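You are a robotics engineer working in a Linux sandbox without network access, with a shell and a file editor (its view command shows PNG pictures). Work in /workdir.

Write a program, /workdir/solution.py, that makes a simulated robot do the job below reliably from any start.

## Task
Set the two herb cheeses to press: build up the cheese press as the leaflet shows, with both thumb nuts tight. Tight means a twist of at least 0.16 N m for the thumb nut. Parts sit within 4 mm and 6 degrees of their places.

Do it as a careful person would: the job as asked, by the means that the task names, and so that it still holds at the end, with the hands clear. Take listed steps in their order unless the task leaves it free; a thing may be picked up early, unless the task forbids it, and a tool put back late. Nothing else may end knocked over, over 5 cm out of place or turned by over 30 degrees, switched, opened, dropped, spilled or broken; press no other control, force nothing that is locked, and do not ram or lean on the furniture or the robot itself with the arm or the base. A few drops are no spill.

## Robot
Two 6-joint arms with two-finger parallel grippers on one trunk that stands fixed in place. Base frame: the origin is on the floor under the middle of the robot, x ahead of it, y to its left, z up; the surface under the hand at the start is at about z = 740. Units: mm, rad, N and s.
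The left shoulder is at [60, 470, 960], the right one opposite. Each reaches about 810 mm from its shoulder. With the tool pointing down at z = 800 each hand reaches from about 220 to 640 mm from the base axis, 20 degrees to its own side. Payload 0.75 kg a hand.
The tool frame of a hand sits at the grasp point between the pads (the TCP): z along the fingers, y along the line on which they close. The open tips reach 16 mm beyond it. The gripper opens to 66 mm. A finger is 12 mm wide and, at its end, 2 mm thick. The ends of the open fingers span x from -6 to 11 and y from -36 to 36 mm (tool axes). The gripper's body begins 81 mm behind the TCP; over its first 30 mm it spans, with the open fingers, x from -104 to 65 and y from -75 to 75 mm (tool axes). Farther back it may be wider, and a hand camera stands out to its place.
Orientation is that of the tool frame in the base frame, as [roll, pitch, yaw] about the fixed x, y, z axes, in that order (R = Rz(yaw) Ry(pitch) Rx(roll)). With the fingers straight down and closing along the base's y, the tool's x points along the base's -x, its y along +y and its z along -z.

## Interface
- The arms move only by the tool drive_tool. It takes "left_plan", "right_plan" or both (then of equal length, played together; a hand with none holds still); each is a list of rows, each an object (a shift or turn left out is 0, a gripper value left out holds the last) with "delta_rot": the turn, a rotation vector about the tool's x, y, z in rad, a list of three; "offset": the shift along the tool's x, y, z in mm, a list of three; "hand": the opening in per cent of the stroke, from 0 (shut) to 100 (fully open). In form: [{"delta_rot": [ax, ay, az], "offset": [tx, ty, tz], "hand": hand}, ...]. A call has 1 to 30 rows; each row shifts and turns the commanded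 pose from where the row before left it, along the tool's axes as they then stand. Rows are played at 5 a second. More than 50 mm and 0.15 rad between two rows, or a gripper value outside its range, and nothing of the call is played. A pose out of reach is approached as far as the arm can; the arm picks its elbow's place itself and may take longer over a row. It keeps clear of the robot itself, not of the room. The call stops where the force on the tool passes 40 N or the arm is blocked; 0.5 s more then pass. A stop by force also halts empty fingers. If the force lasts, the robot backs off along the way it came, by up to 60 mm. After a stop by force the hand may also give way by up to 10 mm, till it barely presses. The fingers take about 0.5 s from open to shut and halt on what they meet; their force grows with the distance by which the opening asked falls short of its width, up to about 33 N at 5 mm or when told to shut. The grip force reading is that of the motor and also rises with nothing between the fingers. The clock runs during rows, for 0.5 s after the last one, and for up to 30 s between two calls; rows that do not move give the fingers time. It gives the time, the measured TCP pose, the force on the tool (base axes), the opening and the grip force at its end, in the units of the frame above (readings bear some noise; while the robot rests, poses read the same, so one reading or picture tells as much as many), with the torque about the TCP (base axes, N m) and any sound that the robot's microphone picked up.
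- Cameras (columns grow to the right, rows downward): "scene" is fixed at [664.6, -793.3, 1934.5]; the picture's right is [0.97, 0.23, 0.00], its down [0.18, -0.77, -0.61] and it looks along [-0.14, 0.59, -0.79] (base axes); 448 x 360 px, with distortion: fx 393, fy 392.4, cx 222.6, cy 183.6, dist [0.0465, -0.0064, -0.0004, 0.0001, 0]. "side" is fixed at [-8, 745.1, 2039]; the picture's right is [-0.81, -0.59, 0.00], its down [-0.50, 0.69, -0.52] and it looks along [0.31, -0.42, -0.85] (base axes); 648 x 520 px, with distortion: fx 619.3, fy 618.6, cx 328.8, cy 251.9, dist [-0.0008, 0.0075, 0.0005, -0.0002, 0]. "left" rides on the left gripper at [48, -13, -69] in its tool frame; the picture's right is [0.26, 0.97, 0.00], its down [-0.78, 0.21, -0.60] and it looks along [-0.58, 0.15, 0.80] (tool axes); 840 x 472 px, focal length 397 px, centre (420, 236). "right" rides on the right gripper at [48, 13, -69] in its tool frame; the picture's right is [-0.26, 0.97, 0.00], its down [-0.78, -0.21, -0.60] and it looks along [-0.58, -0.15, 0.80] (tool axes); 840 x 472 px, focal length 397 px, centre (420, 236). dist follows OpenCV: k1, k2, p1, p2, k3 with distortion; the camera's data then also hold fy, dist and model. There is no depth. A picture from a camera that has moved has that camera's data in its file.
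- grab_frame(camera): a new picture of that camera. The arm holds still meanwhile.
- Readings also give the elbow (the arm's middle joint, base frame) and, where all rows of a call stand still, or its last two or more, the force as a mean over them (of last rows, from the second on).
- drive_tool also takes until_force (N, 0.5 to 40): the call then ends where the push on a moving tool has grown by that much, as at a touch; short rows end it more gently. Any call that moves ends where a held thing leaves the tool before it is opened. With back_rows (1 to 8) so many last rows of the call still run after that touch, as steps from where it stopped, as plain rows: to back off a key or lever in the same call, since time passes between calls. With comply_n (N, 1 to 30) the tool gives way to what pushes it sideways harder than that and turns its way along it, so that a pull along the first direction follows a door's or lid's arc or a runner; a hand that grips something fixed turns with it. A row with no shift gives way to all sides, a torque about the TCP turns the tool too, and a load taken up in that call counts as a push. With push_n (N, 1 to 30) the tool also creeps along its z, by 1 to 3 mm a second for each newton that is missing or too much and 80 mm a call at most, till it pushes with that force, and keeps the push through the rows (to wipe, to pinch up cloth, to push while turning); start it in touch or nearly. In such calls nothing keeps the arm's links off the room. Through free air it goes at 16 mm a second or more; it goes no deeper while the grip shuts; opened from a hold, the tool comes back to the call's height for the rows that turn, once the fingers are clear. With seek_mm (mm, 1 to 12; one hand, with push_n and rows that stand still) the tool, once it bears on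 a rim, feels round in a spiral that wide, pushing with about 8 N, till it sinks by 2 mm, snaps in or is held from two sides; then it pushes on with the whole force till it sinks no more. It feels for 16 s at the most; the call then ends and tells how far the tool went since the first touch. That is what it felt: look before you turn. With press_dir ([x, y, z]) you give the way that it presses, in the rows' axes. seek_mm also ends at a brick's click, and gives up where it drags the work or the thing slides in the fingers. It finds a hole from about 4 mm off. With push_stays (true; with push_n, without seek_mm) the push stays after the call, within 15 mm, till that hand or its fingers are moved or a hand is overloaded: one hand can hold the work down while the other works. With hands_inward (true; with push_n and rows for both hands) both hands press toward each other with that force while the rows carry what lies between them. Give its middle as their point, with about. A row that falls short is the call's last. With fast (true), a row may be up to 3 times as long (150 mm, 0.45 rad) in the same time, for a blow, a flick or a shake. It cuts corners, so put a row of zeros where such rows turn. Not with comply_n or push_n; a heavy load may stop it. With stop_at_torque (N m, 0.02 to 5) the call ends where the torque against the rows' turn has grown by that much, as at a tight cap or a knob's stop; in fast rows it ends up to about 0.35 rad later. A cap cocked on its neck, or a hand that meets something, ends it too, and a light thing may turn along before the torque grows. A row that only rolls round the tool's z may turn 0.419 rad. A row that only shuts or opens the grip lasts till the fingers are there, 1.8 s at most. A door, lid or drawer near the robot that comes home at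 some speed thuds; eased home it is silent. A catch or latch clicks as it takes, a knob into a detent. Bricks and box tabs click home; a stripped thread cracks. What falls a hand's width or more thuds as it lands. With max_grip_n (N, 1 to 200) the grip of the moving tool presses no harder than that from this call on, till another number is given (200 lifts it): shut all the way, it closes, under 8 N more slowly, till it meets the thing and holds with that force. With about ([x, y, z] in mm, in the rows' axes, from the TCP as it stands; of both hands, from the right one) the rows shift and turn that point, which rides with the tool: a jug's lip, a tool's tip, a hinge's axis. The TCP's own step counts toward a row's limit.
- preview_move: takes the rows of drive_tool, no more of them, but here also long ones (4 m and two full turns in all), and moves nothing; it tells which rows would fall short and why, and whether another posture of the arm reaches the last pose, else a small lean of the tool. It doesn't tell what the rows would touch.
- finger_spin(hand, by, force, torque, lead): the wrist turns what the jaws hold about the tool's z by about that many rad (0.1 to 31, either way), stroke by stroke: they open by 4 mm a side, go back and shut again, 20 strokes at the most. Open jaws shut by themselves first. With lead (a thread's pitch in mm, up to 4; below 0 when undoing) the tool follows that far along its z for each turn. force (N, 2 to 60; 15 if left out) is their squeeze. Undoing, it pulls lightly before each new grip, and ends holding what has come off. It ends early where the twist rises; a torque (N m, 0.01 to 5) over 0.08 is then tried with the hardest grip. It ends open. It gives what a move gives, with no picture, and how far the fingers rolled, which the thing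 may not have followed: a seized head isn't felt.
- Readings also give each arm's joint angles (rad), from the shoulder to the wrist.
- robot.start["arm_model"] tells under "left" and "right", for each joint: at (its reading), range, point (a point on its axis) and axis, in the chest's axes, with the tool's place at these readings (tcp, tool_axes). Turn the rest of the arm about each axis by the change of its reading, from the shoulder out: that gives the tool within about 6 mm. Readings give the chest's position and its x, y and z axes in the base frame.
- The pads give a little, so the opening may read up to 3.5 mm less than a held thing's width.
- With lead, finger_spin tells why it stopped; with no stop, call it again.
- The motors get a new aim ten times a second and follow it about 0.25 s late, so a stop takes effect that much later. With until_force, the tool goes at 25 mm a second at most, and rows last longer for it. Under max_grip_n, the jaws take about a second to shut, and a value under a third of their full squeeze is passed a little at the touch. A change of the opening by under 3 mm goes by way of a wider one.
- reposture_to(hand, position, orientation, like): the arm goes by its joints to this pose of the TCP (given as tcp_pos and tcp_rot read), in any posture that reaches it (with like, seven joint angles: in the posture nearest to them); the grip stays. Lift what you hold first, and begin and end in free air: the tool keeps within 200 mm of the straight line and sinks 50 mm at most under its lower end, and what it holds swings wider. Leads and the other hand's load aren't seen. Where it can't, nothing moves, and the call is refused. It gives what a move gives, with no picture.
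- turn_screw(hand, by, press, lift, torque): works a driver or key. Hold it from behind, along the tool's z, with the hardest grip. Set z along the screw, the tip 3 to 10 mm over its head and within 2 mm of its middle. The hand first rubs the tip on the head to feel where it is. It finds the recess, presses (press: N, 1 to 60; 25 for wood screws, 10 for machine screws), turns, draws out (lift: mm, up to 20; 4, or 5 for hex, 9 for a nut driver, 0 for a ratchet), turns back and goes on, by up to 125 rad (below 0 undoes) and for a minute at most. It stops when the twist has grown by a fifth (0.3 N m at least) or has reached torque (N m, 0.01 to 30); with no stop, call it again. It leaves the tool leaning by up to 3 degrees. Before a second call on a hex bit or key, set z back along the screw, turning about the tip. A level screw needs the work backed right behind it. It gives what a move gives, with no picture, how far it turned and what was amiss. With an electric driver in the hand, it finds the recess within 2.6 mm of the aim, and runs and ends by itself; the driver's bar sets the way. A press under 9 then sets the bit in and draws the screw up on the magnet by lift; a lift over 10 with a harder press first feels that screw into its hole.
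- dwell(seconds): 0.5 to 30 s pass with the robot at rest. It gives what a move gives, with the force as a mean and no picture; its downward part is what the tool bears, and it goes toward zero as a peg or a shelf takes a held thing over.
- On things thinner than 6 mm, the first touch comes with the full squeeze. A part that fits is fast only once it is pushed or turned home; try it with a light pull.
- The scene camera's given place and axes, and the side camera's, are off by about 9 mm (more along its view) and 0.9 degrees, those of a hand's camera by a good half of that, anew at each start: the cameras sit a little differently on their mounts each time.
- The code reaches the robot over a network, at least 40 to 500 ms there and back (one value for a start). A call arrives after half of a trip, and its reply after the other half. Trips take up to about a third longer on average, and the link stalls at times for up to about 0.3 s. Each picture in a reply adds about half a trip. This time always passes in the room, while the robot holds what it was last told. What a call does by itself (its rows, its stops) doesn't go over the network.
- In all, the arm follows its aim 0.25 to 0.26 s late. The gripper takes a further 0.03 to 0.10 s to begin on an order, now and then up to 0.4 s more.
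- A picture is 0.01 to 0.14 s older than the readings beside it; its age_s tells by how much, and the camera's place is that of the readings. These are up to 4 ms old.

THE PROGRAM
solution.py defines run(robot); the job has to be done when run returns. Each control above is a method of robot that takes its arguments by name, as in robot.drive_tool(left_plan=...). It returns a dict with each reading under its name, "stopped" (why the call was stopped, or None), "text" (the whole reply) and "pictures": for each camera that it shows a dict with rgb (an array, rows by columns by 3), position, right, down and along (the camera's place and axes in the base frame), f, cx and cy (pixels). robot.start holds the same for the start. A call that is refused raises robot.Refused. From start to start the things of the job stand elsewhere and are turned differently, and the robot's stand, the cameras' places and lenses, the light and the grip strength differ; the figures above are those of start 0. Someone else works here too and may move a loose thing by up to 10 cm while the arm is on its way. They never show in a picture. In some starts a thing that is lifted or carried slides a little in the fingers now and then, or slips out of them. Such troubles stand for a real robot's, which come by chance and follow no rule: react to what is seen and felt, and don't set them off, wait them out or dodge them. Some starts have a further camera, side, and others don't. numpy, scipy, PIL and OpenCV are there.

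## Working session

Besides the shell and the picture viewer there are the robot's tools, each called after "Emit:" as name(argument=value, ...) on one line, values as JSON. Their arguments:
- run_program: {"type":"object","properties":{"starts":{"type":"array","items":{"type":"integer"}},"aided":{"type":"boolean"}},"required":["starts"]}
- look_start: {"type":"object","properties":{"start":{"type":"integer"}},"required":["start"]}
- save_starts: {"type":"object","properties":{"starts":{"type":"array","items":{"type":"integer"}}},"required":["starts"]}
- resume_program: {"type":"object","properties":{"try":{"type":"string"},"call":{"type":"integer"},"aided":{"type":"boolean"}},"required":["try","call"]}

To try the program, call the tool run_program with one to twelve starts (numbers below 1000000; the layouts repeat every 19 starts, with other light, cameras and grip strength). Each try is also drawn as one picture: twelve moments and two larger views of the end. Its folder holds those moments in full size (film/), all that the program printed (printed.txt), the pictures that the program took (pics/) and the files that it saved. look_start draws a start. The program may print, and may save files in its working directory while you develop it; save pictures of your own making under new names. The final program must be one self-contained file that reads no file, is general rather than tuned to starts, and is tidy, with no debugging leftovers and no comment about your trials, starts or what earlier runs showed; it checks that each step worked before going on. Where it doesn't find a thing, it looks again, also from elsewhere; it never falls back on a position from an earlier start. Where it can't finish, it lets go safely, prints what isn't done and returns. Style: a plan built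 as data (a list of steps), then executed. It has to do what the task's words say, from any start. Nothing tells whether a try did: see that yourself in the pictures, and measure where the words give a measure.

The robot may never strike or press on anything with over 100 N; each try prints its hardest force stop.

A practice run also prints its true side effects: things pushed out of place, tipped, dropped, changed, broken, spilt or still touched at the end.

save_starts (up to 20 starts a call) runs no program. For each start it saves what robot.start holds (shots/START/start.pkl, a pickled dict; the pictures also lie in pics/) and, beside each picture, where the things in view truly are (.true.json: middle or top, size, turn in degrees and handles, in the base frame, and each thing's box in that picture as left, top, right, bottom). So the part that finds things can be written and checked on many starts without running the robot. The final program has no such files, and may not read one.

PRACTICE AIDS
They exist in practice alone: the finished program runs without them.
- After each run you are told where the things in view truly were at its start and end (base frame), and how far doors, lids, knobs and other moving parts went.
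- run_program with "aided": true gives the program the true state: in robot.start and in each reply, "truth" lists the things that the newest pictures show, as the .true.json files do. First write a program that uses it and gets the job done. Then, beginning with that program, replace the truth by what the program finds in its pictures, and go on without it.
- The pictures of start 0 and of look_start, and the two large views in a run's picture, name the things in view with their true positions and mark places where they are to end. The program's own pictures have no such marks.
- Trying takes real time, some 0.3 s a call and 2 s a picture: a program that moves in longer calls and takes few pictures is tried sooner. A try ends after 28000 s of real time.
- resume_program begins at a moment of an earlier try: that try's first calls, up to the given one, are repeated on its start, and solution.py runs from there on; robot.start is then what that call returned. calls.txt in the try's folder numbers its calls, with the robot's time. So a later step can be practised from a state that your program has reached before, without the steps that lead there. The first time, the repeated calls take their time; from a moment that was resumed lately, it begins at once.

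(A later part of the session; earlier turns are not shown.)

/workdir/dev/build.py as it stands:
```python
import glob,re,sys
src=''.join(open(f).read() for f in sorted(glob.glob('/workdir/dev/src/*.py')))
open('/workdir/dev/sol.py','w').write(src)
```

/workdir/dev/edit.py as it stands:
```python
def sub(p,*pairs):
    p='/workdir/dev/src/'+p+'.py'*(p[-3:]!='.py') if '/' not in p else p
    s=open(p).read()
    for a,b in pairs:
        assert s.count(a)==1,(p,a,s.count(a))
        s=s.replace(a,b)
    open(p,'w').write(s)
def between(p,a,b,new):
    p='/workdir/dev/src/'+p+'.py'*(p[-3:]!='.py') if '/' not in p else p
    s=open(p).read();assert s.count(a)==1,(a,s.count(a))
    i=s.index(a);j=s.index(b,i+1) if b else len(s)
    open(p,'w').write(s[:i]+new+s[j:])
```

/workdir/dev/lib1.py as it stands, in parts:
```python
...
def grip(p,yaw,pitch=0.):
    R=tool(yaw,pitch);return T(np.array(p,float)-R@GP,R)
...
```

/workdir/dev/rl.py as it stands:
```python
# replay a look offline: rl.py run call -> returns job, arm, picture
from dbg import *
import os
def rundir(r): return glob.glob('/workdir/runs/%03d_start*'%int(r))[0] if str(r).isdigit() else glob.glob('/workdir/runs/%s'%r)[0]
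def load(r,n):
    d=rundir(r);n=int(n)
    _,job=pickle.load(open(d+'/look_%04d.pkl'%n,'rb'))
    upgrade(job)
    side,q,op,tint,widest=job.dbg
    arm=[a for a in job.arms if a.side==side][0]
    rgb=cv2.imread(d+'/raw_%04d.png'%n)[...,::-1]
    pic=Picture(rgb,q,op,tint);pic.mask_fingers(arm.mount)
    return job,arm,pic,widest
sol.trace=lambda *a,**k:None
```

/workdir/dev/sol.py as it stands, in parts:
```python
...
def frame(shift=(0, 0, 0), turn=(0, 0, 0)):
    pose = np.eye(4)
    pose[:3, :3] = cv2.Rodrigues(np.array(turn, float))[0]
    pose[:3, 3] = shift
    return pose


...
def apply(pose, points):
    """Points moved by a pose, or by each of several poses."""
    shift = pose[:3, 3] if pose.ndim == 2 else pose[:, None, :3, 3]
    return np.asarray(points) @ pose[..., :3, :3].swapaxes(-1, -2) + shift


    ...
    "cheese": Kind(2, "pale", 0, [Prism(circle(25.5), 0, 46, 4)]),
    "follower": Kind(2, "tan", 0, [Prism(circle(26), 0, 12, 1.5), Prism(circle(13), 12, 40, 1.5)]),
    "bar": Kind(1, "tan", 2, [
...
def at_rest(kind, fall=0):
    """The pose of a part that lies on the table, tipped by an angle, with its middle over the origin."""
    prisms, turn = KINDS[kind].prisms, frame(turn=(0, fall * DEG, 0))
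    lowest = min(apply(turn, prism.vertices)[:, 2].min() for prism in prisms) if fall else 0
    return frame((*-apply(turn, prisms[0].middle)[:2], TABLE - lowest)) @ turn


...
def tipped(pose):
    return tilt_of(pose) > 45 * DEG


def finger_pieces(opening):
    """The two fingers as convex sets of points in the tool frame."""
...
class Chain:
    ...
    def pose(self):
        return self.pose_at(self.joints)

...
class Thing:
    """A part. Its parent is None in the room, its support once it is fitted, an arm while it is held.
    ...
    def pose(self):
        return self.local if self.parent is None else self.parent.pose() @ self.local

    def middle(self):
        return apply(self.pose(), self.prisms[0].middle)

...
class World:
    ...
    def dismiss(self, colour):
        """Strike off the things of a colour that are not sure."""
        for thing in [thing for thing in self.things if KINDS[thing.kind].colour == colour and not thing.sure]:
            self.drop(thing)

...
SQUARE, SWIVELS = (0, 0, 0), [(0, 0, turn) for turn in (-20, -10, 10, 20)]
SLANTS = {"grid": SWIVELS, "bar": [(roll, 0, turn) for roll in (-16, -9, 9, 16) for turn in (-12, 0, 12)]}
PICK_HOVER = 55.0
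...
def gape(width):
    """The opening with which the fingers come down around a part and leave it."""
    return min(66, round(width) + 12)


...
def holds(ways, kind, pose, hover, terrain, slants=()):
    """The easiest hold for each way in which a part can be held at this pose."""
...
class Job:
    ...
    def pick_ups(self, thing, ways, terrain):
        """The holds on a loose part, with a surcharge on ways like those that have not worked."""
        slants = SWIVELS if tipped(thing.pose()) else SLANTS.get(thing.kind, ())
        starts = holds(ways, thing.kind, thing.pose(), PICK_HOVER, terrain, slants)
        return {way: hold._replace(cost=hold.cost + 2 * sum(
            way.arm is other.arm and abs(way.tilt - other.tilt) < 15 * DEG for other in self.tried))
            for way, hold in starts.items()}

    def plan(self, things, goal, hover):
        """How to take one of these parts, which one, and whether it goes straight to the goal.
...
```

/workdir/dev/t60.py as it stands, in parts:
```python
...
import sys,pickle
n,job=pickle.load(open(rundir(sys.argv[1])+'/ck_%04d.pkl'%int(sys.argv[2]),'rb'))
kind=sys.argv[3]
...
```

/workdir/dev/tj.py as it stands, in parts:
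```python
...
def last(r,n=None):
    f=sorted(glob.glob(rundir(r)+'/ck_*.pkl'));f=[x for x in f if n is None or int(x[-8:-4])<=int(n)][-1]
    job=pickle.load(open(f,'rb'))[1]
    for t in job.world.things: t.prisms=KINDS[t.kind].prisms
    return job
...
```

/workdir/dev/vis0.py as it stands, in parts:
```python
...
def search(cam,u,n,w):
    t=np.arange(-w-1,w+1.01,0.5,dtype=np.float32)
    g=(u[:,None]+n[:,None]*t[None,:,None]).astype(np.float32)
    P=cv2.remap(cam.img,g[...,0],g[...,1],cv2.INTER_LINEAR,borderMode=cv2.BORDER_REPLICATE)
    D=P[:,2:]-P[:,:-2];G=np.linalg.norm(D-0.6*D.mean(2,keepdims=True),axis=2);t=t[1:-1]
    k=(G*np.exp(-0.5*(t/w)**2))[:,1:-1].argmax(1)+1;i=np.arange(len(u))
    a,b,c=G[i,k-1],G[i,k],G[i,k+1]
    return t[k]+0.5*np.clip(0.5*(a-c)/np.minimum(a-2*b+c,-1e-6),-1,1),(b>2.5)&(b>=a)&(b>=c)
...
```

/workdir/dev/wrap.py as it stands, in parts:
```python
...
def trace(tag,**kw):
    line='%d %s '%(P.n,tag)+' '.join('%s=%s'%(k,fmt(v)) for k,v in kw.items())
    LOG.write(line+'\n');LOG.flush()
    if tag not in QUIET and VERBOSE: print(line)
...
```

View /workdir/runs/040_start112/film.png

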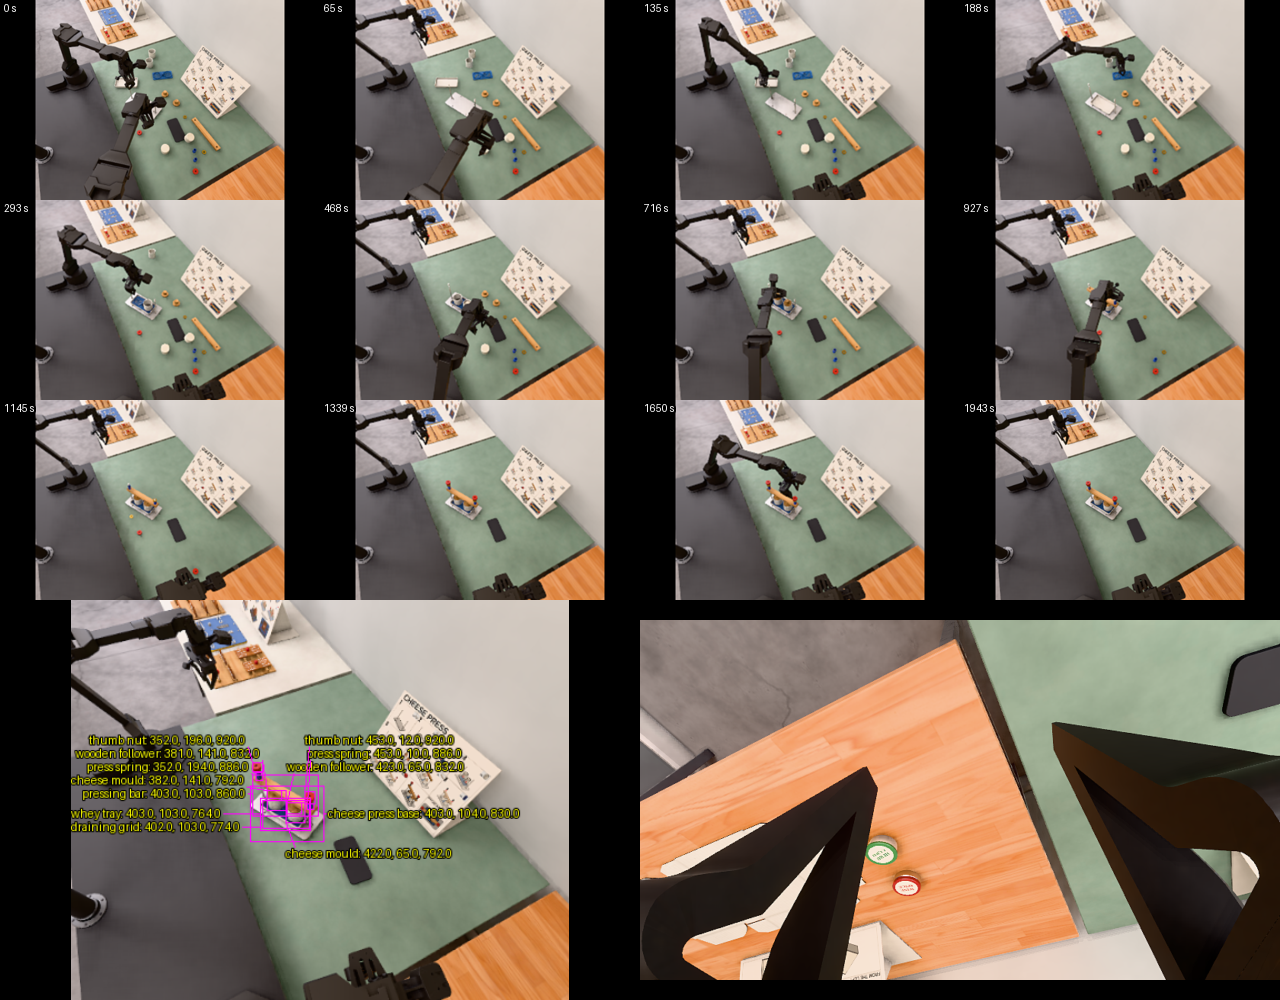

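```bash
cd /workdir/dev; export OMP_NUM_THREADS=1; cat > t81.py <<'E'
# t81.py run call kind x y z fall heading gx gy gz entry: plan for a part in some pose
from rl import *
import sys,time
job,arm,pic,w=load(sys.argv[1],sys.argv[2]);kind=sys.argv[3]
job.clutter=pickle.load(open(sorted(glob.glob(rundir(sys.argv[1])+'/ck_*.pkl'))[-1],'rb'))[1].clutter
x,y,z,fall,heading,gx,gy,gz,entry=map(float,sys.argv[4:13])
job.world.dismiss(KINDS[kind].colour);job.tried=[]
t=Thing(kind);job.world.put(t,frame((x,y,z),(0,0,heading*DEG))@at_rest(kind,fall),SEATED)
goal=job.parts['base'].pose()@frame((gx,gy,gz))
relay=job.relay
def rel(*a):
    c,tr=relay(*a);print('  relay',c,tr and (tr.arm.side,round(tr.cost,1),tr.grip,round(tr.tilt/DEG),tr.slant,tr.goal[:3,3].round(),tr.goal[:3,2].round(2)));return c,tr
job.relay=rel
for k in range(4):
    t0=time.time()
    tr,th,direct=job.plan([t],goal,entry+35)
    low=apply(t.pose()@tr.approach,np.vstack(finger_pieces(gape(tr.grip.width))))[:,2].min()-TABLE
    print(tr.arm.side,round(tr.cost,1),tr.grip,round(tr.tilt/DEG),tr.slant,direct,tr.goal[:3,3].round(),tr.goal[:3,2].round(2),'low',round(low,1),round(time.time()-t0,1))
    if direct: break
    job.world.put(t,tr.goal,SEATED)
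E
timeout 300 python t81.py 040_start116 722 spring 623.6 -160.1 0 90 110 105 0 130 51; grep -E "^73[2-9] " ../runs/040_start116/trace.txt
```

```text
  relay 47.60809279467013 ('right', np.float64(37.2), Grip(point=(0, 0, 25), heading=0, width=17.4, cost=3, lying=False), 54, (0, 0, 20), array([500., -90., 740.]), array([0., 0., 1.]))
right 34.4 Grip(point=(0, 0, 14), heading=0, width=17.4, cost=0, lying=False) 54 (0, 0, 20) True [434. -64. 870.] [-0. -0.  1.] low -2.4 3.5
732 lower height=19.35 astray=1.95 force=[-2.80 -0.90 1.10]
733 lower height=17.45 astray=1.27 force=[-7.10 -2.10 0.50]
734 lower height=14.16 astray=1.40 force=[-7.60 -2.30 1.40]
735 lower height=11.76 astray=1.62 force=[-3.70 -1.80 1.40]
736 lower height=6.93 astray=1.75 force=[-6.80 -2.70 1.90]
737 lower height=4.15 astray=2.43 force=[-1.50 0.30 1.60]
738 lower height=4.31 astray=3.69 force=[-2.60 -1.70 4.00]
739 lower height=4.34 astray=3.49 force=[-2.80 -1.10 6.10]
739 down short=4.34
```

```bash
cd /workdir/dev; export OMP_NUM_THREADS=1; cat > /tmp/e1.py <<'E'
import sys
sys.path.insert(0,'/workdir/dev')
from edit import *
sub('g_job',("""        slants = SWIVELS if tipped(thing.pose()) else SLANTS.get(thing.kind, ())
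        starts = holds(ways, thing.kind, thing.pose(), PICK_HOVER, terrain, slants)
""","""        starts = holds(ways, thing.kind, thing.pose(), PICK_HOVER, terrain, SLANTS.get(thing.kind, ())) or holds(
            [way for way in ways if way.grip.lying], thing.kind, thing.pose(), PICK_HOVER, terrain, SWIVELS)
"""))
E
python /tmp/e1.py; python build.py
timeout 300 python t81.py 040_start116 722 spring 623.6 -160.1 0 90 110 105 0 130 51
ls ../runs/040_start107 | grep -E "ck_|look_0[67]" | tr '\n' ' '; grep step ../runs/040_start107/trace.txt | tail -9
```

```text
  relay 29.49048267882997 ('right', np.float64(11.8), Grip(point=(0, 0, 18.0), heading=-1.5707963267948966, width=36, cost=6, lying=True), 22, (0, 0, 0), array([ 509., -134.,  749.]), array([-0.5 , -0.87,  0.  ]))
right 11.8 Grip(point=(0, 0, 18.0), heading=-1.5707963267948966, width=36, cost=6, lying=True) 22 (0, 0, 0) False [ 509. -134.  749.] [-0.5  -0.87  0.  ] low 3.7 5.6
right 12.7 Grip(point=(0, 0, 20), heading=3.141592653589793, width=17.4, cost=0, lying=True) 31 (0, 0, 0) True [434. -64. 870.] [-0. -0.  1.] low 3.2 1.5
ck_0048.pkl ck_0131.pkl ck_0218.pkl ck_0271.pkl ck_0323.pkl ck_0370.pkl ck_0423.pkl ck_0469.pkl ck_0520.pkl ck_0575.pkl ck_0629.pkl ck_0681.pkl ck_0727.pkl ck_0773.pkl ck_0814.pkl ck_0857.pkl ck_0968.pkl ck_1141.pkl look_0606.pkl look_0622.pkl look_0627.pkl look_0629.pkl look_0632.pkl look_0638.pkl look_0653.pkl look_0658.pkl look_0672.pkl look_0677.pkl look_0681.pkl look_0685.pkl look_0692.pkl look_0701.pkl look_0706.pkl look_0720.pkl look_0725.pkl look_0727.pkl look_0731.pkl look_0738.pkl look_0749.pkl look_0752.pkl look_0765.pkl look_0770.pkl look_0773.pkl look_0776.pkl look_0782.pkl look_0792.pkl 575 step name=fit the first spring t=831.70 cpu=41.36 wall=523.44
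629 step name=fit the second spring t=895.20 cpu=44.56 wall=562.68
681 step name=fit the first washer t=967.80 cpu=47.21 wall=613.73
727 step name=fit the second washer t=1026.70 cpu=49.97 wall=663.16
773 step name=fit the first nut t=1088.90 cpu=52.30 wall=701.90
814 step name=fit the second nut t=1138.70 cpu=54.66 wall=731.09
857 step name=tighten the first nut t=1204.40 cpu=57.10 wall=764.23
968 step name=tighten the second nut t=1477.10 cpu=59.56 wall=944.37
1141 step name=end t=1797.10 cpu=62.68 wall=1139.34
```

```bash
cd /workdir/dev; cat > st2.py <<'E'
# st2.py RUNGLOB: true offsets of the stack from its places on the base, after each step
import glob,pickle,sys,re,numpy as np
NOM={'tray':0,'grid':0,'mould':43,'cheese':43,'follower':43,'bar':0,'spring':105,'washer':105,'nut':105}
for d in sorted(glob.glob('/workdir/runs/'+sys.argv[1])):
    steps=[(int(l.split()[0]),l.split('name=')[1].split(' t=')[0]) for l in open(d+'/trace.txt') if ' step ' in l]
    F=sorted(glob.glob(d+'/tr_*.pkl'));print(d[-12:])
    for n,name in steps[1:]:
        if not any(k in name for k in sys.argv[2:]) and len(sys.argv)>2: continue
        fs=[f for f in F if int(f[-8:-4])<=n][-3:]
        for f in fs[::-1]:
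            T=pickle.load(open(f,'rb'));b=[t for t in T if t['name'].endswith('base')]
            if b: break
        if not b: continue
        b=b[0];a=np.radians(b['yaw']);R=np.array([[np.cos(a),np.sin(a)],[-np.sin(a),np.cos(a)]]);out=[]
        for t in T:
            k=t['name'].split()[-1]
            if k in NOM:
                p=R@(np.array(t['centre'][:2])-b['centre'][:2]);s=np.sign(p[0]);p[0]-=s*NOM[k]
                if np.hypot(*p)<15: out.append((list(NOM).index(k),s,'%s%s %4.1f,%4.1f'%(k[0],'-+'[int(s>0)] if NOM[k] else '',*p)))
        print('  %4d %-16s'%(n,name[8:24]),b['centre'][:2],' | '.join(o[2] for o in sorted(out) if o[0]<6))
E
python st2.py '040_*' "first cheese" "make room" "first spring" end
```

```text
040_start101
   246 first cheese     [449.0, -55.0] t  1.0, 0.1 | g  0.9, 1.1 | m- -0.4,-0.0 | m+  0.4, 0.0
   455 m for the last p [449.0, -55.0] t  1.0, 0.1 | g  0.0, 0.0 | m-  1.6, 0.2 | m+  0.4, 0.0 | c-  2.7,-0.6 | c+  0.4, 0.0 | f-  3.5, 0.5 | f+ -0.4,-1.1
   523 first spring     [449.0, -55.0] t  1.0, 0.1 | g -0.1, 1.0 | m-  1.6, 0.2 | m+ -0.6,-0.1 | c-  1.7,-0.8 | c+  0.4, 0.0 | f-  2.6, 0.4 | f+ -1.6,-0.2 | b -0.1, 1.0
  1144                  [448.0, -54.0] t  1.0, 0.1 | g -0.1, 1.0 | m-  1.6, 1.0 | m+ -0.6,-0.8 | c-  1.7,-0.0 | c+  0.3, 0.3 | f-  2.6, 1.1 | f+ -1.6,-1.0 | b -0.1, 1.0
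040_start106
   239 first cheese     [356.0, -46.0] t -1.0, 0.1 | g -1.0, 0.1 | m- -2.1,-0.6 | m+ -1.0,-0.2
   440 m for the last p [356.0, -46.0] t -1.0, 0.1 | g  0.0, 0.0 | m- -0.1,-0.7 | m+  0.0,-0.3 | c-  0.0, 1.3 | c+  2.0,-1.4 | f- -1.0, 0.3 | f+  1.0,-0.3
   544 first spring     [356.0, -46.0] t  0.0, 0.0 | g  0.0, 0.0 | m-  1.0, 0.2 | m+  1.0,-0.3 | c-  1.0, 1.2 | c+  2.0,-0.4 | f-  1.0, 0.2 | f+  2.0,-0.4 | b  1.1, 0.9
  1074                  [355.0, -46.0] t  0.1, 1.0 | g  0.1, 1.0 | m-  1.0, 0.2 | m+  0.1, 0.7 | c-  1.1, 2.2 | c+  2.0,-0.4 | f-  1.0, 1.2 | f+  1.1, 0.7 | b  0.1, 1.0
040_start107
   323 first cheese     [499.0, -37.0] t -1.0, 0.0 | g -2.0, 0.1 | m- -2.1,-1.4 | m+ -1.0, 0.5
   520 m for the last p [499.0, -37.0] t -1.0, 1.0 | g -1.0, 0.0 | m- -1.0,-0.5 | m+ -1.0, 0.5 | c- -0.0, 0.5 | c+  1.0,-0.5 | f- -0.0,-0.5 | f+ -1.0,-0.5
   575 first spring     [499.0, -37.0] t -1.0, 1.0 | g -2.0, 0.1 | m- -1.0,-0.5 | m+ -1.0, 0.5 | c-  0.0, 1.5 | c+  0.0, 0.5 | f- -1.0,-0.5 | f+ -1.0, 0.5 | b -1.0, 0.0
  1141                  [499.0, -36.0] t  0.0, 0.0 | g -1.0, 0.0 | m- -1.0,-0.5 | m+  0.0, 0.5 | c-  0.0, 1.5 | c+  1.0, 0.5 | f- -0.0,-0.5 | f+ -1.0, 0.5 | b -1.0, 0.0
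040_start110
   261 first cheese     [402.0, 43.0] t -1.0,-0.2 | g -0.2, 1.0 | m-  0.6,-0.6 | m+ -0.4,-0.3
   466 m for the last p [402.0, 43.0] t -1.0,-0.2 | g -1.0,-0.2 | m- -1.6, 0.0 | m+ -0.6, 0.6 | c- -0.4,-0.8 | c+  0.4, 0.8 | f-  0.6,-0.6 | f+ -1.4,-0.5
   553 first spring     [402.0, 43.0] t -1.0,-0.2 | g -1.0,-0.2 | m- -1.6, 0.0 | m+ -0.6, 0.6 | c- -0.4,-0.8 | c+ -0.6, 0.6 | f- -0.4,-0.8 | f+ -1.4,-0.5 | b -0.8,-1.1
  1162                  [402.0, 44.0] t -1.0,-0.1 | g -1.0,-0.1 | m- -1.4,-0.2 | m+ -1.6,-0.2 | c- -0.3,-1.0 | c+ -0.4,-1.1 | f- -0.4,-0.0 | f+ -2.4,-1.4 | b -0.9,-1.1
040_start111
   342 first cheese     [446.0, -102.0] t  0.2, 1.0 | g  0.0, 0.0 | m- -0.7, 0.4 | m+ -0.2,-0.2
   545 m for the last p [446.0, -102.0] t  0.2, 1.0 | g  1.0,-0.2 | m-  0.2, 0.2 | m+  0.7,-0.4 | c-  0.4, 1.1 | c+ -0.1, 0.8 | f-  1.4, 1.0 | f+ -0.2,-0.2
   639 first spring     [446.0, -102.0] t  0.2, 1.0 | g  1.0,-0.2 | m-  0.4, 1.1 | m+  0.7,-0.4 | c-  1.4, 1.0 | c+  0.9, 0.6 | f-  1.4, 1.0 | f+ -0.2,-0.2 | b  0.0, 0.0
  1219                  [446.0, -103.0] t  0.0, 0.0 | g  1.0,-0.2 | m-  1.2, 0.7 | m+  0.9,-0.1 | c-  1.2, 0.7 | c+  0.9,-0.1 | f-  1.2, 0.7 | f+ -0.0, 0.1 | b -1.0, 0.2
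040_start112
   247 first cheese     [403.0, 103.0] t  0.0, 0.0 | g  0.9,-0.5 | m- -0.9,-0.8 | m+  1.3,-0.5
   473 m for the last p [403.0, 103.0] t  0.0, 0.0 | g  0.0, 0.0 | m-  0.1, 0.9 | m+  0.8,-1.4 | c- -1.7, 1.9 | c+  2.2,-1.0 | f-  0.5,-0.4 | f+  0.8,-1.4
   564 first spring     [403.0, 103.0] t  0.0, 0.0 | g  0.0, 0.0 | m-  0.1, 0.9 | m+  0.8,-1.4 | c- -1.7, 1.9 | c+  2.2,-1.0 | f-  0.5,-0.4 | f+  0.8,-1.4 | b -0.5,-0.9
  1184                  [403.0, 104.0] t -0.9, 0.5 | g -0.4, 1.4 | m- -0.8, 1.4 | m+ -0.5, 0.4 | c- -2.1, 3.3 | c+  1.8, 0.3 | f- -0.8, 1.4 | f+  0.4,-0.1 | b -0.9, 0.5
040_start113
   244 first cheese     [396.0, 91.0] t  0.0, 0.0 | g -0.8, 0.7 | m- -0.3, 0.5 | m+  0.9, 0.2
   450 m for the last p [396.0, 91.0] t -0.8, 0.7 | g -1.5, 1.3 | m- -1.7, 0.4 | m+ -2.0, 1.5 | c- -3.2, 1.7 | c+ -3.4, 1.4 | f- -0.3, 0.5 | f+ -1.2, 0.8
   550 first spring     [396.0, 91.0] t -0.8, 0.7 | g -1.5, 1.3 | m- -1.7, 0.4 | m+ -2.0, 1.5 | c- -3.2, 1.7 | c+ -3.4, 1.4 | f- -0.3, 0.5 | f+ -1.2, 0.8 | b  0.8,-0.7
  1289                  [397.0, 93.0] t  0.0, 0.0 | g -1.4,-0.1 | m- -0.9,-0.2 | m+ -1.2, 0.8 | c- -3.1, 0.3 | c+ -2.6, 0.7 | f-  0.5,-0.1 | f+ -1.2, 0.8 | b  1.5,-1.3
040_start114
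   230 first cheese     [461.0, 112.0] t  0.0, 1.0 | g  1.0, 1.0 | m- -0.0,-0.5 | m+  1.1, 1.5
   468 m for the last p [461.0, 112.0] t  0.0, 1.0 | g -1.0, 1.0 | m- -0.9, 2.5 | m+ -1.0, 0.5 | c- -1.0, 0.5 | c+ -2.0, 0.6 | f-  0.0, 1.5 | f+ -0.9, 1.5
   561 first spring     [461.0, 112.0] t  0.0, 1.0 | g  0.1, 2.0 | m-  0.1, 2.5 | m+ -0.9, 1.5 | c-  0.0, 1.5 | c+ -1.0, 0.5 | f-  1.0, 1.5 | f+  0.1, 1.5 | b  1.0, 1.0
  1275                  [460.0, 111.0] t  0.0, 0.0 | g -1.0, 1.0 | m-  0.0, 0.8 | m+ -1.0, 0.3 | c- -0.0,-0.2 | c+ -2.0, 0.3 | f- -0.0,-0.2 | f+ -1.0, 0.3 | b -0.0,-1.0
040_start115
   281 first cheese     [371.0, 10.0] t  0.0, 0.0 | g  1.0, 0.1 | m-  0.0,-1.3 | m+  0.1,-0.7
   487 m for the last p [371.0, 10.0] t  0.0, 0.0 | g  0.1,-1.0 | m- -0.0,-0.3 | m+ -0.9,-0.8 | c- -0.1, 0.7 | c+  0.0, 0.3 | f- -0.0,-0.3 | f+ -1.9,-0.9
   570 first spring     [371.0, 10.0] t  0.0, 0.0 | g  0.0, 0.0 | m- -0.0,-0.3 | m+ -0.9,-0.8 | c- -0.1, 0.7 | c+  0.0, 0.3 | f- -0.0,-0.3 | f+ -0.9,-0.8 | b  1.1,-0.9
  1179                  [371.0, 8.0] t -1.0,-0.1 | g  0.0, 0.0 | m- -0.0,-0.3 | m+ -0.9,-0.8 | c- -0.1, 0.7 | c+  0.0, 0.3 | f- -0.1, 0.7 | f+ -1.9,-0.9 | b  1.0, 0.1
040_start116
   272 first cheese     [322.0, -69.0] t -1.0, 0.0 | g -0.0,-1.0 | m- -0.0, 0.5 | m+  1.0,-0.5
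   545 m for the last p [322.0, -69.0] t -1.0, 0.0 | g -1.0, 1.0 | m- -1.0, 0.5 | m+ -1.0, 0.5 | c- -2.0, 1.6 | c+  0.0,-0.5 | f- -0.0,-0.5 | f+  0.0, 0.5
   642 first spring     [322.0, -69.0] t -1.0, 0.0 | g -1.0, 1.0 | m- -1.0, 0.5 | m+ -1.0, 0.5 | c- -1.0, 1.5 | c+  1.0, 0.5 | f- -0.0,-0.5 | f+  0.1, 1.5 | b  0.0, 1.0
```

```bash
cd /workdir/runs; for s in 101 113; do echo == $s; awk '/step name=fit the first cheese/{p=1} /step name=fit the bar/{p=0} p' 040_start$s/trace.txt | grep -E " (step|placed|slide|seat|plan|truth) " | cut -c1-200; done
```

```text
== 101
246 step name=fit the first cheese t=385.30 cpu=19.70 wall=276.66
246 plan arm=right cost=3.78 direct=True tilt=0.00 slant=(0 0 0) at=[452.63 -336.94 748.24] lie=0.30
268 truth kind=cheese err=[0.43 -0.41 0.37] yaw=0.00 tilt=(1.00 1.02) inhand=[2.59 -0.51 21.35] base=True
273 truth kind=cheese err=[-0.25 -0.36 0.33] yaw=0.00 tilt=(0.00 0.94) inhand=[3.15 -0.03 21.34] base=True
283 truth kind=cheese err=[-0.14 0.35 0.06] yaw=0.00 tilt=(0.00 0.55) inhand=[2.92 0.46 21.37] base=True
283 placed short=-1.32 error=[-0.72 0.42 -1.02] tilt=0.55
284 slide gap=[0.05 -1.12 -2.46] force=[-3.30 -4.20 -1.40]
285 slide gap=[0.65 -0.53 -2.46] force=[-1.50 -2.00 0.10]
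286 slide gap=[1.28 0.09 -2.47] force=[-1.90 -1.50 -1.20]
287 slide gap=[1.14 1.05 -2.57] force=[-0.60 -0.80 -0.50]
288 slide gap=[0.84 0.85 -3.67] force=[1.50 1.80 -1.30]
289 slide gap=[0.27 0.29 -4.56] force=[3.40 2.30 -1.30]
295 seat sighting=(2.00 0.80 1.00 1.00 52.20) error=[-0.55 -0.39 1.29] home=[-44.79 -2.22 26.73]
295 step name=fit the second cheese t=445.60 cpu=23.29 wall=316.46
295 plan arm=right cost=6.69 direct=True tilt=-12.00 slant=(0 0 0) at=[409.56 -577.67 741.06] lie=1.83
317 truth kind=cheese err=[-0.39 -0.44 -0.31] yaw=0.00 tilt=(0.00 0.65) inhand=[1.69 -0.16 23.04] base=True
322 truth kind=cheese err=[-0.31 -0.86 -0.46] yaw=0.00 tilt=(0.00 0.30) inhand=[1.34 0.15 23.11] base=True
332 truth kind=cheese err=[-0.77 -0.48 -0.40] yaw=0.00 tilt=(0.00 0.62) inhand=[1.60 -0.43 23.01] base=True
332 placed short=-0.69 error=[-0.14 0.41 -0.56] tilt=0.62
333 slide gap=[-0.31 0.05 -1.61] force=[-0.50 -0.70 -0.40]
339 seat sighting=(2.00 0.74 1.00 1.00 44.00) error=[-0.61 0.79 1.33] home=[42.35 0.58 26.74]
339 step name=fit the first follower t=501.50 cpu=26.52 wall=351.21
339 plan arm=right cost=3.78 direct=True tilt=0.00 slant=(0 0 0) at=[469.00 -437.79 739.74] lie=0.24
362 truth kind=follower err=[-0.14 -0.07 0.54] yaw=0.00 tilt=(1.00 2.15) inhand=[3.39 0.00 14.62] base=True
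367 truth kind=follower err=[0.04 -0.54 0.26] yaw=0.00 tilt=(2.00 0.36) inhand=[3.55 -0.49 14.90] base=True
377 truth kind=follower err=[-0.24 -0.16 0.15] yaw=0.00 tilt=(1.00 0.33) inhand=[3.67 -0.01 14.90] base=True
377 placed short=-1.24 error=[0.85 -0.79 0.03] tilt=0.33
378 slide gap=[3.63 0.21 -0.65] force=[1.50 1.40 9.70]
379 slide gap=[3.53 0.27 -0.56] force=[3.60 2.60 7.30]
380 slide gap=[2.71 -0.11 -0.25] force=[4.80 1.90 5.50]
381 slide gap=[1.84 -0.20 -0.44] force=[4.50 3.30 5.60]
382 slide gap=[-0.78 -1.10 -0.22] force=[5.70 4.30 5.20]
383 slide gap=[-1.31 -1.21 -0.22] force=[2.40 -0.40 5.50]
384 slide gap=[-2.26 -1.23 -0.21] force=[-1.30 -3.20 4.10]
385 slide gap=[-1.77 -0.90 -0.40] force=[-4.10 -3.30 4.80]
386 slide gap=[-1.41 -0.56 -0.39] force=[-3.90 -3.30 4.60]
394 seat sighting=(1.85 0.73 1.00 0.94 80.40) error=[0.79 0.92 0.62] home=[-42.39 0.68 71.99]
394 step name=fit the second follower t=565.60 cpu=30.14 wall=392.65
394 plan arm=right cost=10.69 direct=True tilt=-38.00 slant=(0 0 0) at=[606.19 -42.49 739.87] lie=0.20
422 truth kind=follower err=[-0.17 -0.99 0.92] yaw=0.00 tilt=(1.00 0.41) inhand=[4.71 0.52 12.91] base=True
427 truth kind=follower err=[0.02 -0.79 1.57] yaw=0.00 tilt=(0.00 0.16) inhand=[5.36 0.50 12.47] base=True
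437 truth kind=follower err=[-0.38 -0.86 0.43] yaw=0.00 tilt=(1.00 0.72) inhand=[4.78 0.37 12.46] base=True
437 placed short=-0.14 error=[2.52 -1.93 0.78] tilt=0.72
438 slide gap=[2.58 2.93 -0.04] force=[-0.20 -0.60 6.00]
439 slide gap=[2.61 2.82 0.07] force=[2.50 1.80 3.50]
440 slide gap=[0.68 1.44 -0.04] force=[3.10 3.60 2.80]
441 slide gap=[-0.61 -0.18 0.05] force=[3.00 4.10 3.80]
442 slide gap=[-0.68 -0.51 0.06] force=[2.30 2.80 3.30]
443 slide gap=[-0.93 -0.63 0.03] force=[1.70 0.90 4.40]
444 slide gap=[-1.04 -0.59 0.11] force=[-0.50 -0.90 4.30]
445 slide gap=[-1.07 -0.75 0.17] force=[-1.50 -1.80 2.60]
446 slide gap=[-0.86 -0.96 0.07] force=[-1.50 -1.50 1.80]
455 seat sighting=(1.72 0.80 1.00 0.85 90.00) error=[-1.28 -0.20 0.35] home=[40.35 -0.79 71.65]
455 step name=make room for the last parts t=651.80 cpu=33.18 wall=447.10
== 113
244 step name=fit the first cheese t=395.80 cpu=17.98 wall=254.22
244 plan arm=right cost=8.11 direct=True tilt=-31.00 slant=(0 0 0) at=[359.26 -299.60 740.68] lie=0.43
267 truth kind=cheese err=[0.70 0.59 -0.92] yaw=0.00 tilt=(0.00 0.45) inhand=[-4.37 0.18 21.09] base=True
272 truth kind=cheese err=[0.09 0.45 -0.26] yaw=0.00 tilt=(0.00 0.57) inhand=[-4.52 -0.11 20.18] base=True
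282 truth kind=cheese err=[0.42 0.91 -1.01] yaw=0.00 tilt=(1.00 0.68) inhand=[-4.42 -0.24 21.17] base=True
282 placed short=0.28 error=[-0.36 -1.06 0.41] tilt=0.68
283 slide gap=[1.77 -0.05 0.09] force=[0.70 0.30 -0.10]
284 slide gap=[0.25 0.43 -0.45] force=[-0.50 -0.70 -0.40]
290 seat sighting=(1.70 0.80 1.00 1.00 42.80) error=[1.08 0.07 0.83] home=[-42.83 -0.05 26.72]
290 step name=fit the second cheese t=471.30 cpu=21.60 wall=293.62
290 plan arm=right cost=8.46 direct=True tilt=-31.00 slant=(0 0 0) at=[458.29 -482.08 740.43] lie=0.64
312 truth kind=cheese err=[0.05 0.29 -0.26] yaw=0.00 tilt=(1.00 0.20) inhand=[-2.38 -0.01 21.54] base=True
317 truth kind=cheese err=[0.05 0.30 -0.29] yaw=0.00 tilt=(1.00 0.37) inhand=[-2.52 0.00 21.60] base=True
327 truth kind=cheese err=[0.19 0.65 -0.68] yaw=0.00 tilt=(1.00 0.54) inhand=[-2.44 -0.02 22.02] base=True
327 placed short=0.35 error=[0.85 -0.95 0.45] tilt=0.54
328 slide gap=[-1.46 1.25 0.78] force=[-0.20 -0.50 -0.90]
329 slide gap=[-0.40 0.80 0.53] force=[-0.20 1.50 -1.00]
330 slide gap=[-0.61 -0.23 0.31] force=[-0.40 -1.10 -0.20]
331 slide gap=[-0.20 -0.53 0.21] force=[-0.80 -0.40 -0.90]
338 seat sighting=(1.67 0.36 0.99 0.99 -5.60) error=[-0.80 -0.34 0.22] home=[44.13 0.50 26.70]
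344 step name=fit the first follower t=566.80 cpu=36.77 wall=366.23
344 plan arm=left cost=4.99 direct=True tilt=22.00 slant=(0 0 0) at=[291.77 -115.50 740.20] lie=0.22
366 truth kind=follower err=[-0.40 1.03 0.65] yaw=0.00 tilt=(1.00 1.72) inhand=[5.69 0.64 14.40] base=True
370 truth kind=follower err=[0.15 0.98 0.72] yaw=0.00 tilt=(2.00 1.16) inhand=[5.34 1.01 14.53] base=True
381 truth kind=follower err=[0.60 0.43 1.06] yaw=0.00 tilt=(0.00 0.33) inhand=[4.84 0.92 13.99] base=True
381 placed short=-0.83 error=[-1.69 0.46 -0.35] tilt=0.33
382 slide gap=[1.60 -3.11 -0.75] force=[0.70 0.10 4.50]
383 slide gap=[1.10 -2.39 -0.56] force=[1.00 -1.40 5.10]
384 slide gap=[0.74 -1.89 -0.47] force=[2.50 -4.40 3.80]
385 slide gap=[0.48 -1.26 -0.67] force=[2.40 -4.30 3.80]
386 slide gap=[-0.55 0.90 -0.71] force=[1.80 -2.80 3.40]
387 slide gap=[-0.68 1.37 -0.71] force=[0.90 -1.80 4.10]
388 slide gap=[-0.66 1.77 -0.40] force=[0.20 -0.70 2.70]
389 slide gap=[-0.77 2.11 -0.20] force=[-2.20 0.60 2.40]
390 slide gap=[-0.79 1.97 -0.29] force=[-2.30 3.80 2.50]
398 seat sighting=(1.77 0.80 1.00 0.95 93.40) error=[-0.07 0.24 0.11] home=[-42.01 -0.25 71.92]
398 step name=fit the second follower t=647.40 cpu=40.53 wall=421.72
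398 plan arm=right cost=7.43 direct=True tilt=38.00 slant=(0 0 0) at=[721.43 -282.51 739.87] lie=0.09
420 truth kind=follower err=[-0.11 -0.13 -0.02] yaw=0.00 tilt=(1.00 0.80) inhand=[4.00 -0.12 16.12] base=True
425 truth kind=follower err=[-0.39 -0.74 0.70] yaw=0.00 tilt=(2.00 0.56) inhand=[4.11 -0.18 15.05] base=True
434 truth kind=follower err=[-0.07 0.49 0.80] yaw=0.00 tilt=(1.00 1.98) inhand=[3.71 0.17 15.29] base=True
434 placed short=-0.36 error=[1.30 -2.36 -0.58] tilt=1.98
435 slide gap=[-1.71 3.75 0.22] force=[-1.30 -2.90 0.40]
436 slide gap=[-0.57 1.71 -0.07] force=[-2.90 -4.90 1.50]
437 slide gap=[-0.11 0.39 0.18] force=[-4.00 -3.80 1.00]
445 seat sighting=(1.19 0.59 1.00 0.93 30.40) error=[-1.71 -0.74 -0.52] home=[43.49 -0.25 71.76]
450 step name=make room for the last parts t=746.90 cpu=53.27 wall=488.18
```

```bash
cd /workdir/dev; export OMP_NUM_THREADS=1; cat > t82.py <<'E'
# model against truth: offsets of the stack before the bar
from rl import *
import sys
E={}
for d in sorted(glob.glob('/workdir/runs/'+sys.argv[1])):
    n=[int(l.split()[0]) for l in open(d+'/trace.txt') if 'step name=make room' in l]
    if not n: continue
    n=n[0];job=pickle.load(open(d+'/ck_%04d.pkl'%n,'rb'))[1]
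    T=pickle.load(open(sorted(f for f in glob.glob(d+'/tr_*') if int(f[-8:-4])<=n)[-1],'rb'))
    b=[t for t in T if t['name'].endswith('base')]
    if not b: continue
    base=job.parts['base'];out=[]
    for name,p in job.parts.items():
        if p is base: continue
        c=[t for t in T if t['name'].split()[-1]==p.kind]
        if not c: continue
        t=min(c,key=lambda t:norm(t['centre']-p.middle()))
        nominal=base.pose()[:2,:2]@p.place[:2]
        m=(p.middle()-base.pose()[:3,3])[:2]-nominal;tr=np.subtract(t['centre'],b[0]['centre'])[:2]-nominal
        E.setdefault(p.kind,[]).append(np.r_[m,tr])
        if p.kind in('mould','follower'): out.append('%s (%4.1f %4.1f | %4.1f %4.1f)'%(p.kind[0],*m,*tr))
    print(d[-8:],n,*out)
for k,v in E.items():
    v=np.array(v);v=v[norm(v[:,2:],axis=1)<9];print(k,'model rms %.2f truth rms %.2f diff rms %.2f'%tuple(np.sqrt((x**2).sum(1).mean()) for x in (v[:,:2],v[:,2:],v[:,:2]-v[:,2:])))
E
python t82.py '040_*'; python t82.py '035_*'
```

```text
start101 455 m ( 0.2  0.1 | -0.1 -0.4) m ( 0.3 -1.4 |  0.1 -1.6) f (-0.6  1.0 | -1.1  0.6) f ( 0.4 -2.8 |  0.1 -3.6)
start106 440 m (-0.3 -0.6 | -0.2 -0.1) m ( 0.9  0.9 | -0.8  0.1) f (-0.2 -1.5 | -0.2 -1.1) f ( 0.3  0.6 |  0.2  1.1)
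start107 520 m (-0.0  0.4 |  0.5  1.0) m (-0.1  0.6 | -0.5  1.0) f (-0.2  0.6 | -0.5  1.0) f (-0.7  0.0 | -0.5  0.0)
start110 466 m ( 0.6 -0.4 |  1.5 -0.5) m ( 0.7  0.2 |  0.5 -0.5) f (-0.6  0.0 | -0.5  0.5) f ( 1.1  0.5 |  1.5  0.5)
start111 545 m ( 0.4  0.3 |  0.2  0.0) m ( 0.6  0.1 |  0.8 -0.0) f ( 1.0  0.6 |  1.2  1.0) f (-0.6 -0.7 | -0.2 -0.0)
start112 473 m (-1.6 -1.5 | -0.6 -0.3) m (-1.4  0.7 |  0.6  1.3) f (-0.2  0.3 |  0.4  0.7) f ( 0.2  0.9 |  0.6  1.3)
start113 450 m (-0.7  1.9 |  0.0  2.7) m (-1.5  1.4 | -1.0  1.3) f (-0.9  1.5 |  0.0  1.7) f (-0.2  0.4 | -0.0  0.3)
start114 468 m ( 0.2  1.3 |  0.7  1.0) m ( 2.3  0.9 |  2.3  1.0) f ( 0.3  1.1 |  1.7  1.0) f ( 0.2  0.1 |  1.3  0.0)
start115 487 m (-1.4 -1.1 | -0.9 -0.9) m (-0.5 -0.5 | -0.1 -0.1) f (-2.2 -1.5 | -1.9 -0.9) f ( 0.1  0.4 | -0.1 -0.1)
start116 545 m (-1.0  1.6 | -1.0  0.7) m (-0.4  0.3 | -1.0  0.3) f (-0.1 -0.4 | -0.0 -0.3) f (-0.1  0.4 |  0.0  0.3)
tray model rms 0.60 truth rms 0.95 diff rms 0.67
grid model rms 0.98 truth rms 1.10 diff rms 0.65
mould model rms 1.37 truth rms 1.31 diff rms 0.91
cheese model rms 2.04 truth rms 1.88 diff rms 1.05
follower model rms 1.23 truth rms 1.41 diff rms 0.67
_start33 464 m (-0.7  0.7 | -1.0 -0.1) m (-0.0  0.8 |  0.0  1.1) f (-0.4 -0.2 | -0.0 -1.1) f ( 0.1  0.2 |  0.0  0.1)
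_start34 503 m (-1.5  0.0 | -0.5  0.4) m (-0.6 -1.3 | -0.5 -1.4) f ( 0.7 -0.0 |  0.5  0.4) f (-0.7 -2.0 | -0.5 -2.4)
_start35 497 m ( 0.6  1.3 |  0.2  1.1) m ( 1.3 -0.7 | -0.2  0.9) f ( 0.2  0.6 |  0.2  1.1) f ( 0.2 -0.9 | -0.2 -0.1)
_start36 518 m (-0.3  0.4 |  0.4  0.8) m ( 0.8  1.0 |  0.6  1.2) f ( 0.3 -0.9 |  0.4 -0.2) f ( 1.1  0.0 |  1.6  0.2)
tray model rms 0.78 truth rms 1.00 diff rms 0.46
grid model rms 0.85 truth rms 1.00 diff rms 0.51
mould model rms 1.22 truth rms 1.10 diff rms 1.00
cheese model rms 1.44 truth rms 1.10 diff rms 1.13
follower model rms 1.06 truth rms 1.21 diff rms 0.63
```

```bash
cd /workdir/dev; cat > /tmp/sl.py <<'E'
import glob,re,numpy as np
from numpy.linalg import norm
R={}
for d in sorted(glob.glob('/workdir/runs/040_*')+glob.glob('/workdir/runs/035_*')):
    G=[]
    for l in open(d+'/trace.txt'):
        if ' step ' in l: step=l.split(' t=')[0].split()[-1]
        if ' slide ' in l: G.append(np.array(re.search(r'gap=\[(.*?)\]',l)[1].split(),float)[:2])
        if ' seat ' in l and G:
            h=np.array(re.search(r'home=\[(.*?)\]',l)[1].split(),float)[:2]
            if step!='grid': h[0]=abs(h[0])-43
            k=next((i for i,g in enumerate(G) if norm(g)<1 or g@G[0]<0),len(G)-1)
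            R.setdefault(step,[]).append((norm(G[0]),norm(G[k]),norm(G[-1]),len(G),norm(h)));G=[]
for k,v in R.items():
    v=np.array(v);print(k,len(v),'rms first,cross,last,n,home',np.sqrt((v**2).mean(0)).round(2),'max',v.max(0).round(2))
    for name,m in (('converged',v[:,2]<.6),('not',v[:,2]>=.6)):
        if m.any(): print('   ',name,m.sum(),np.sqrt((v[m]**2).mean(0)).round(2))
print(np.array(R['follower']).round(1))
E
python /tmp/sl.py
```

```text
grid 14 rms first,cross,last,n,home [2.45 0.97 1.08 6.87 1.47] max [3.38 2.75 2.13 9.   2.99]
    converged 8 [2.73 0.61 0.47 4.68 1.51]
    not 6 [2.02 1.31 1.56 9.   1.4 ]
mould 28 rms first,cross,last,n,home [2.32 0.73 0.59 5.84 1.11] max [4.59 1.43 1.58 9.   2.28]
    converged 23 [2.46 0.7  0.44 5.23 1.12]
    not 5 [1.56 0.85 1.03 8.1  1.06]
cheese 28 rms first,cross,last,n,home [2.06 0.78 0.64 5.4  1.67] max [3.84 1.74 2.59 9.   4.59]
    converged 26 [2.05 0.73 0.4  5.02 1.72]
    not 2 [2.18 1.32 1.9  9.   0.87]
follower 28 rms first,cross,last,n,home [2.93 1.19 0.81 6.24 1.05] max [5.08 2.56 2.12 9.   2.77]
    converged 21 [2.84 0.95 0.44 5.   0.78]
    not 7 [3.18 1.73 1.43 9.   1.61]
[[4.7 1.  0.3 7.  0.6]
 [1.5 0.9 0.4 7.  0.2]
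 [1.8 2.4 0.6 5.  0.7]
 [0.8 0.8 0.5 2.  2.2]
 [0.8 0.8 0.3 2.  0.7]
 [4.  0.7 0.5 9.  0.8]
 [1.5 1.9 0.7 9.  1. ]
 [1.3 0.4 0.4 6.  1.2]
 [3.6 1.3 1.5 9.  0.9]
 [3.9 0.6 1.3 9.  2.8]
 [1.5 0.6 0.1 6.  0.4]
 [4.4 1.8 0.6 9.  0.7]
 [0.6 0.6 0.6 1.  0.6]
 [3.9 1.  0.4 6.  0.7]
 [1.1 0.8 0.5 3.  0.4]
 [2.2 2.1 1.5 9.  1.1]
 [1.4 0.9 0.5 4.  0.9]
 [5.1 0.4 0.4 5.  0.9]
 [2.8 2.1 0.6 6.  0.3]
 [2.4 0.7 0.4 7.  0.9]
 [3.5 1.1 2.1 9.  1. ]
 [4.1 0.4 0.4 3.  0.6]
 [1.7 0.1 0.1 2.  0.4]
 [4.1 0.6 0.4 5.  0.2]
 [2.  2.6 1.6 9.  2.4]
 [0.5 0.5 0.5 1.  0.4]
 [4.8 0.5 0.5 5.  0.4]
 [1.4 0.3 0.3 2.  0.4]]
```

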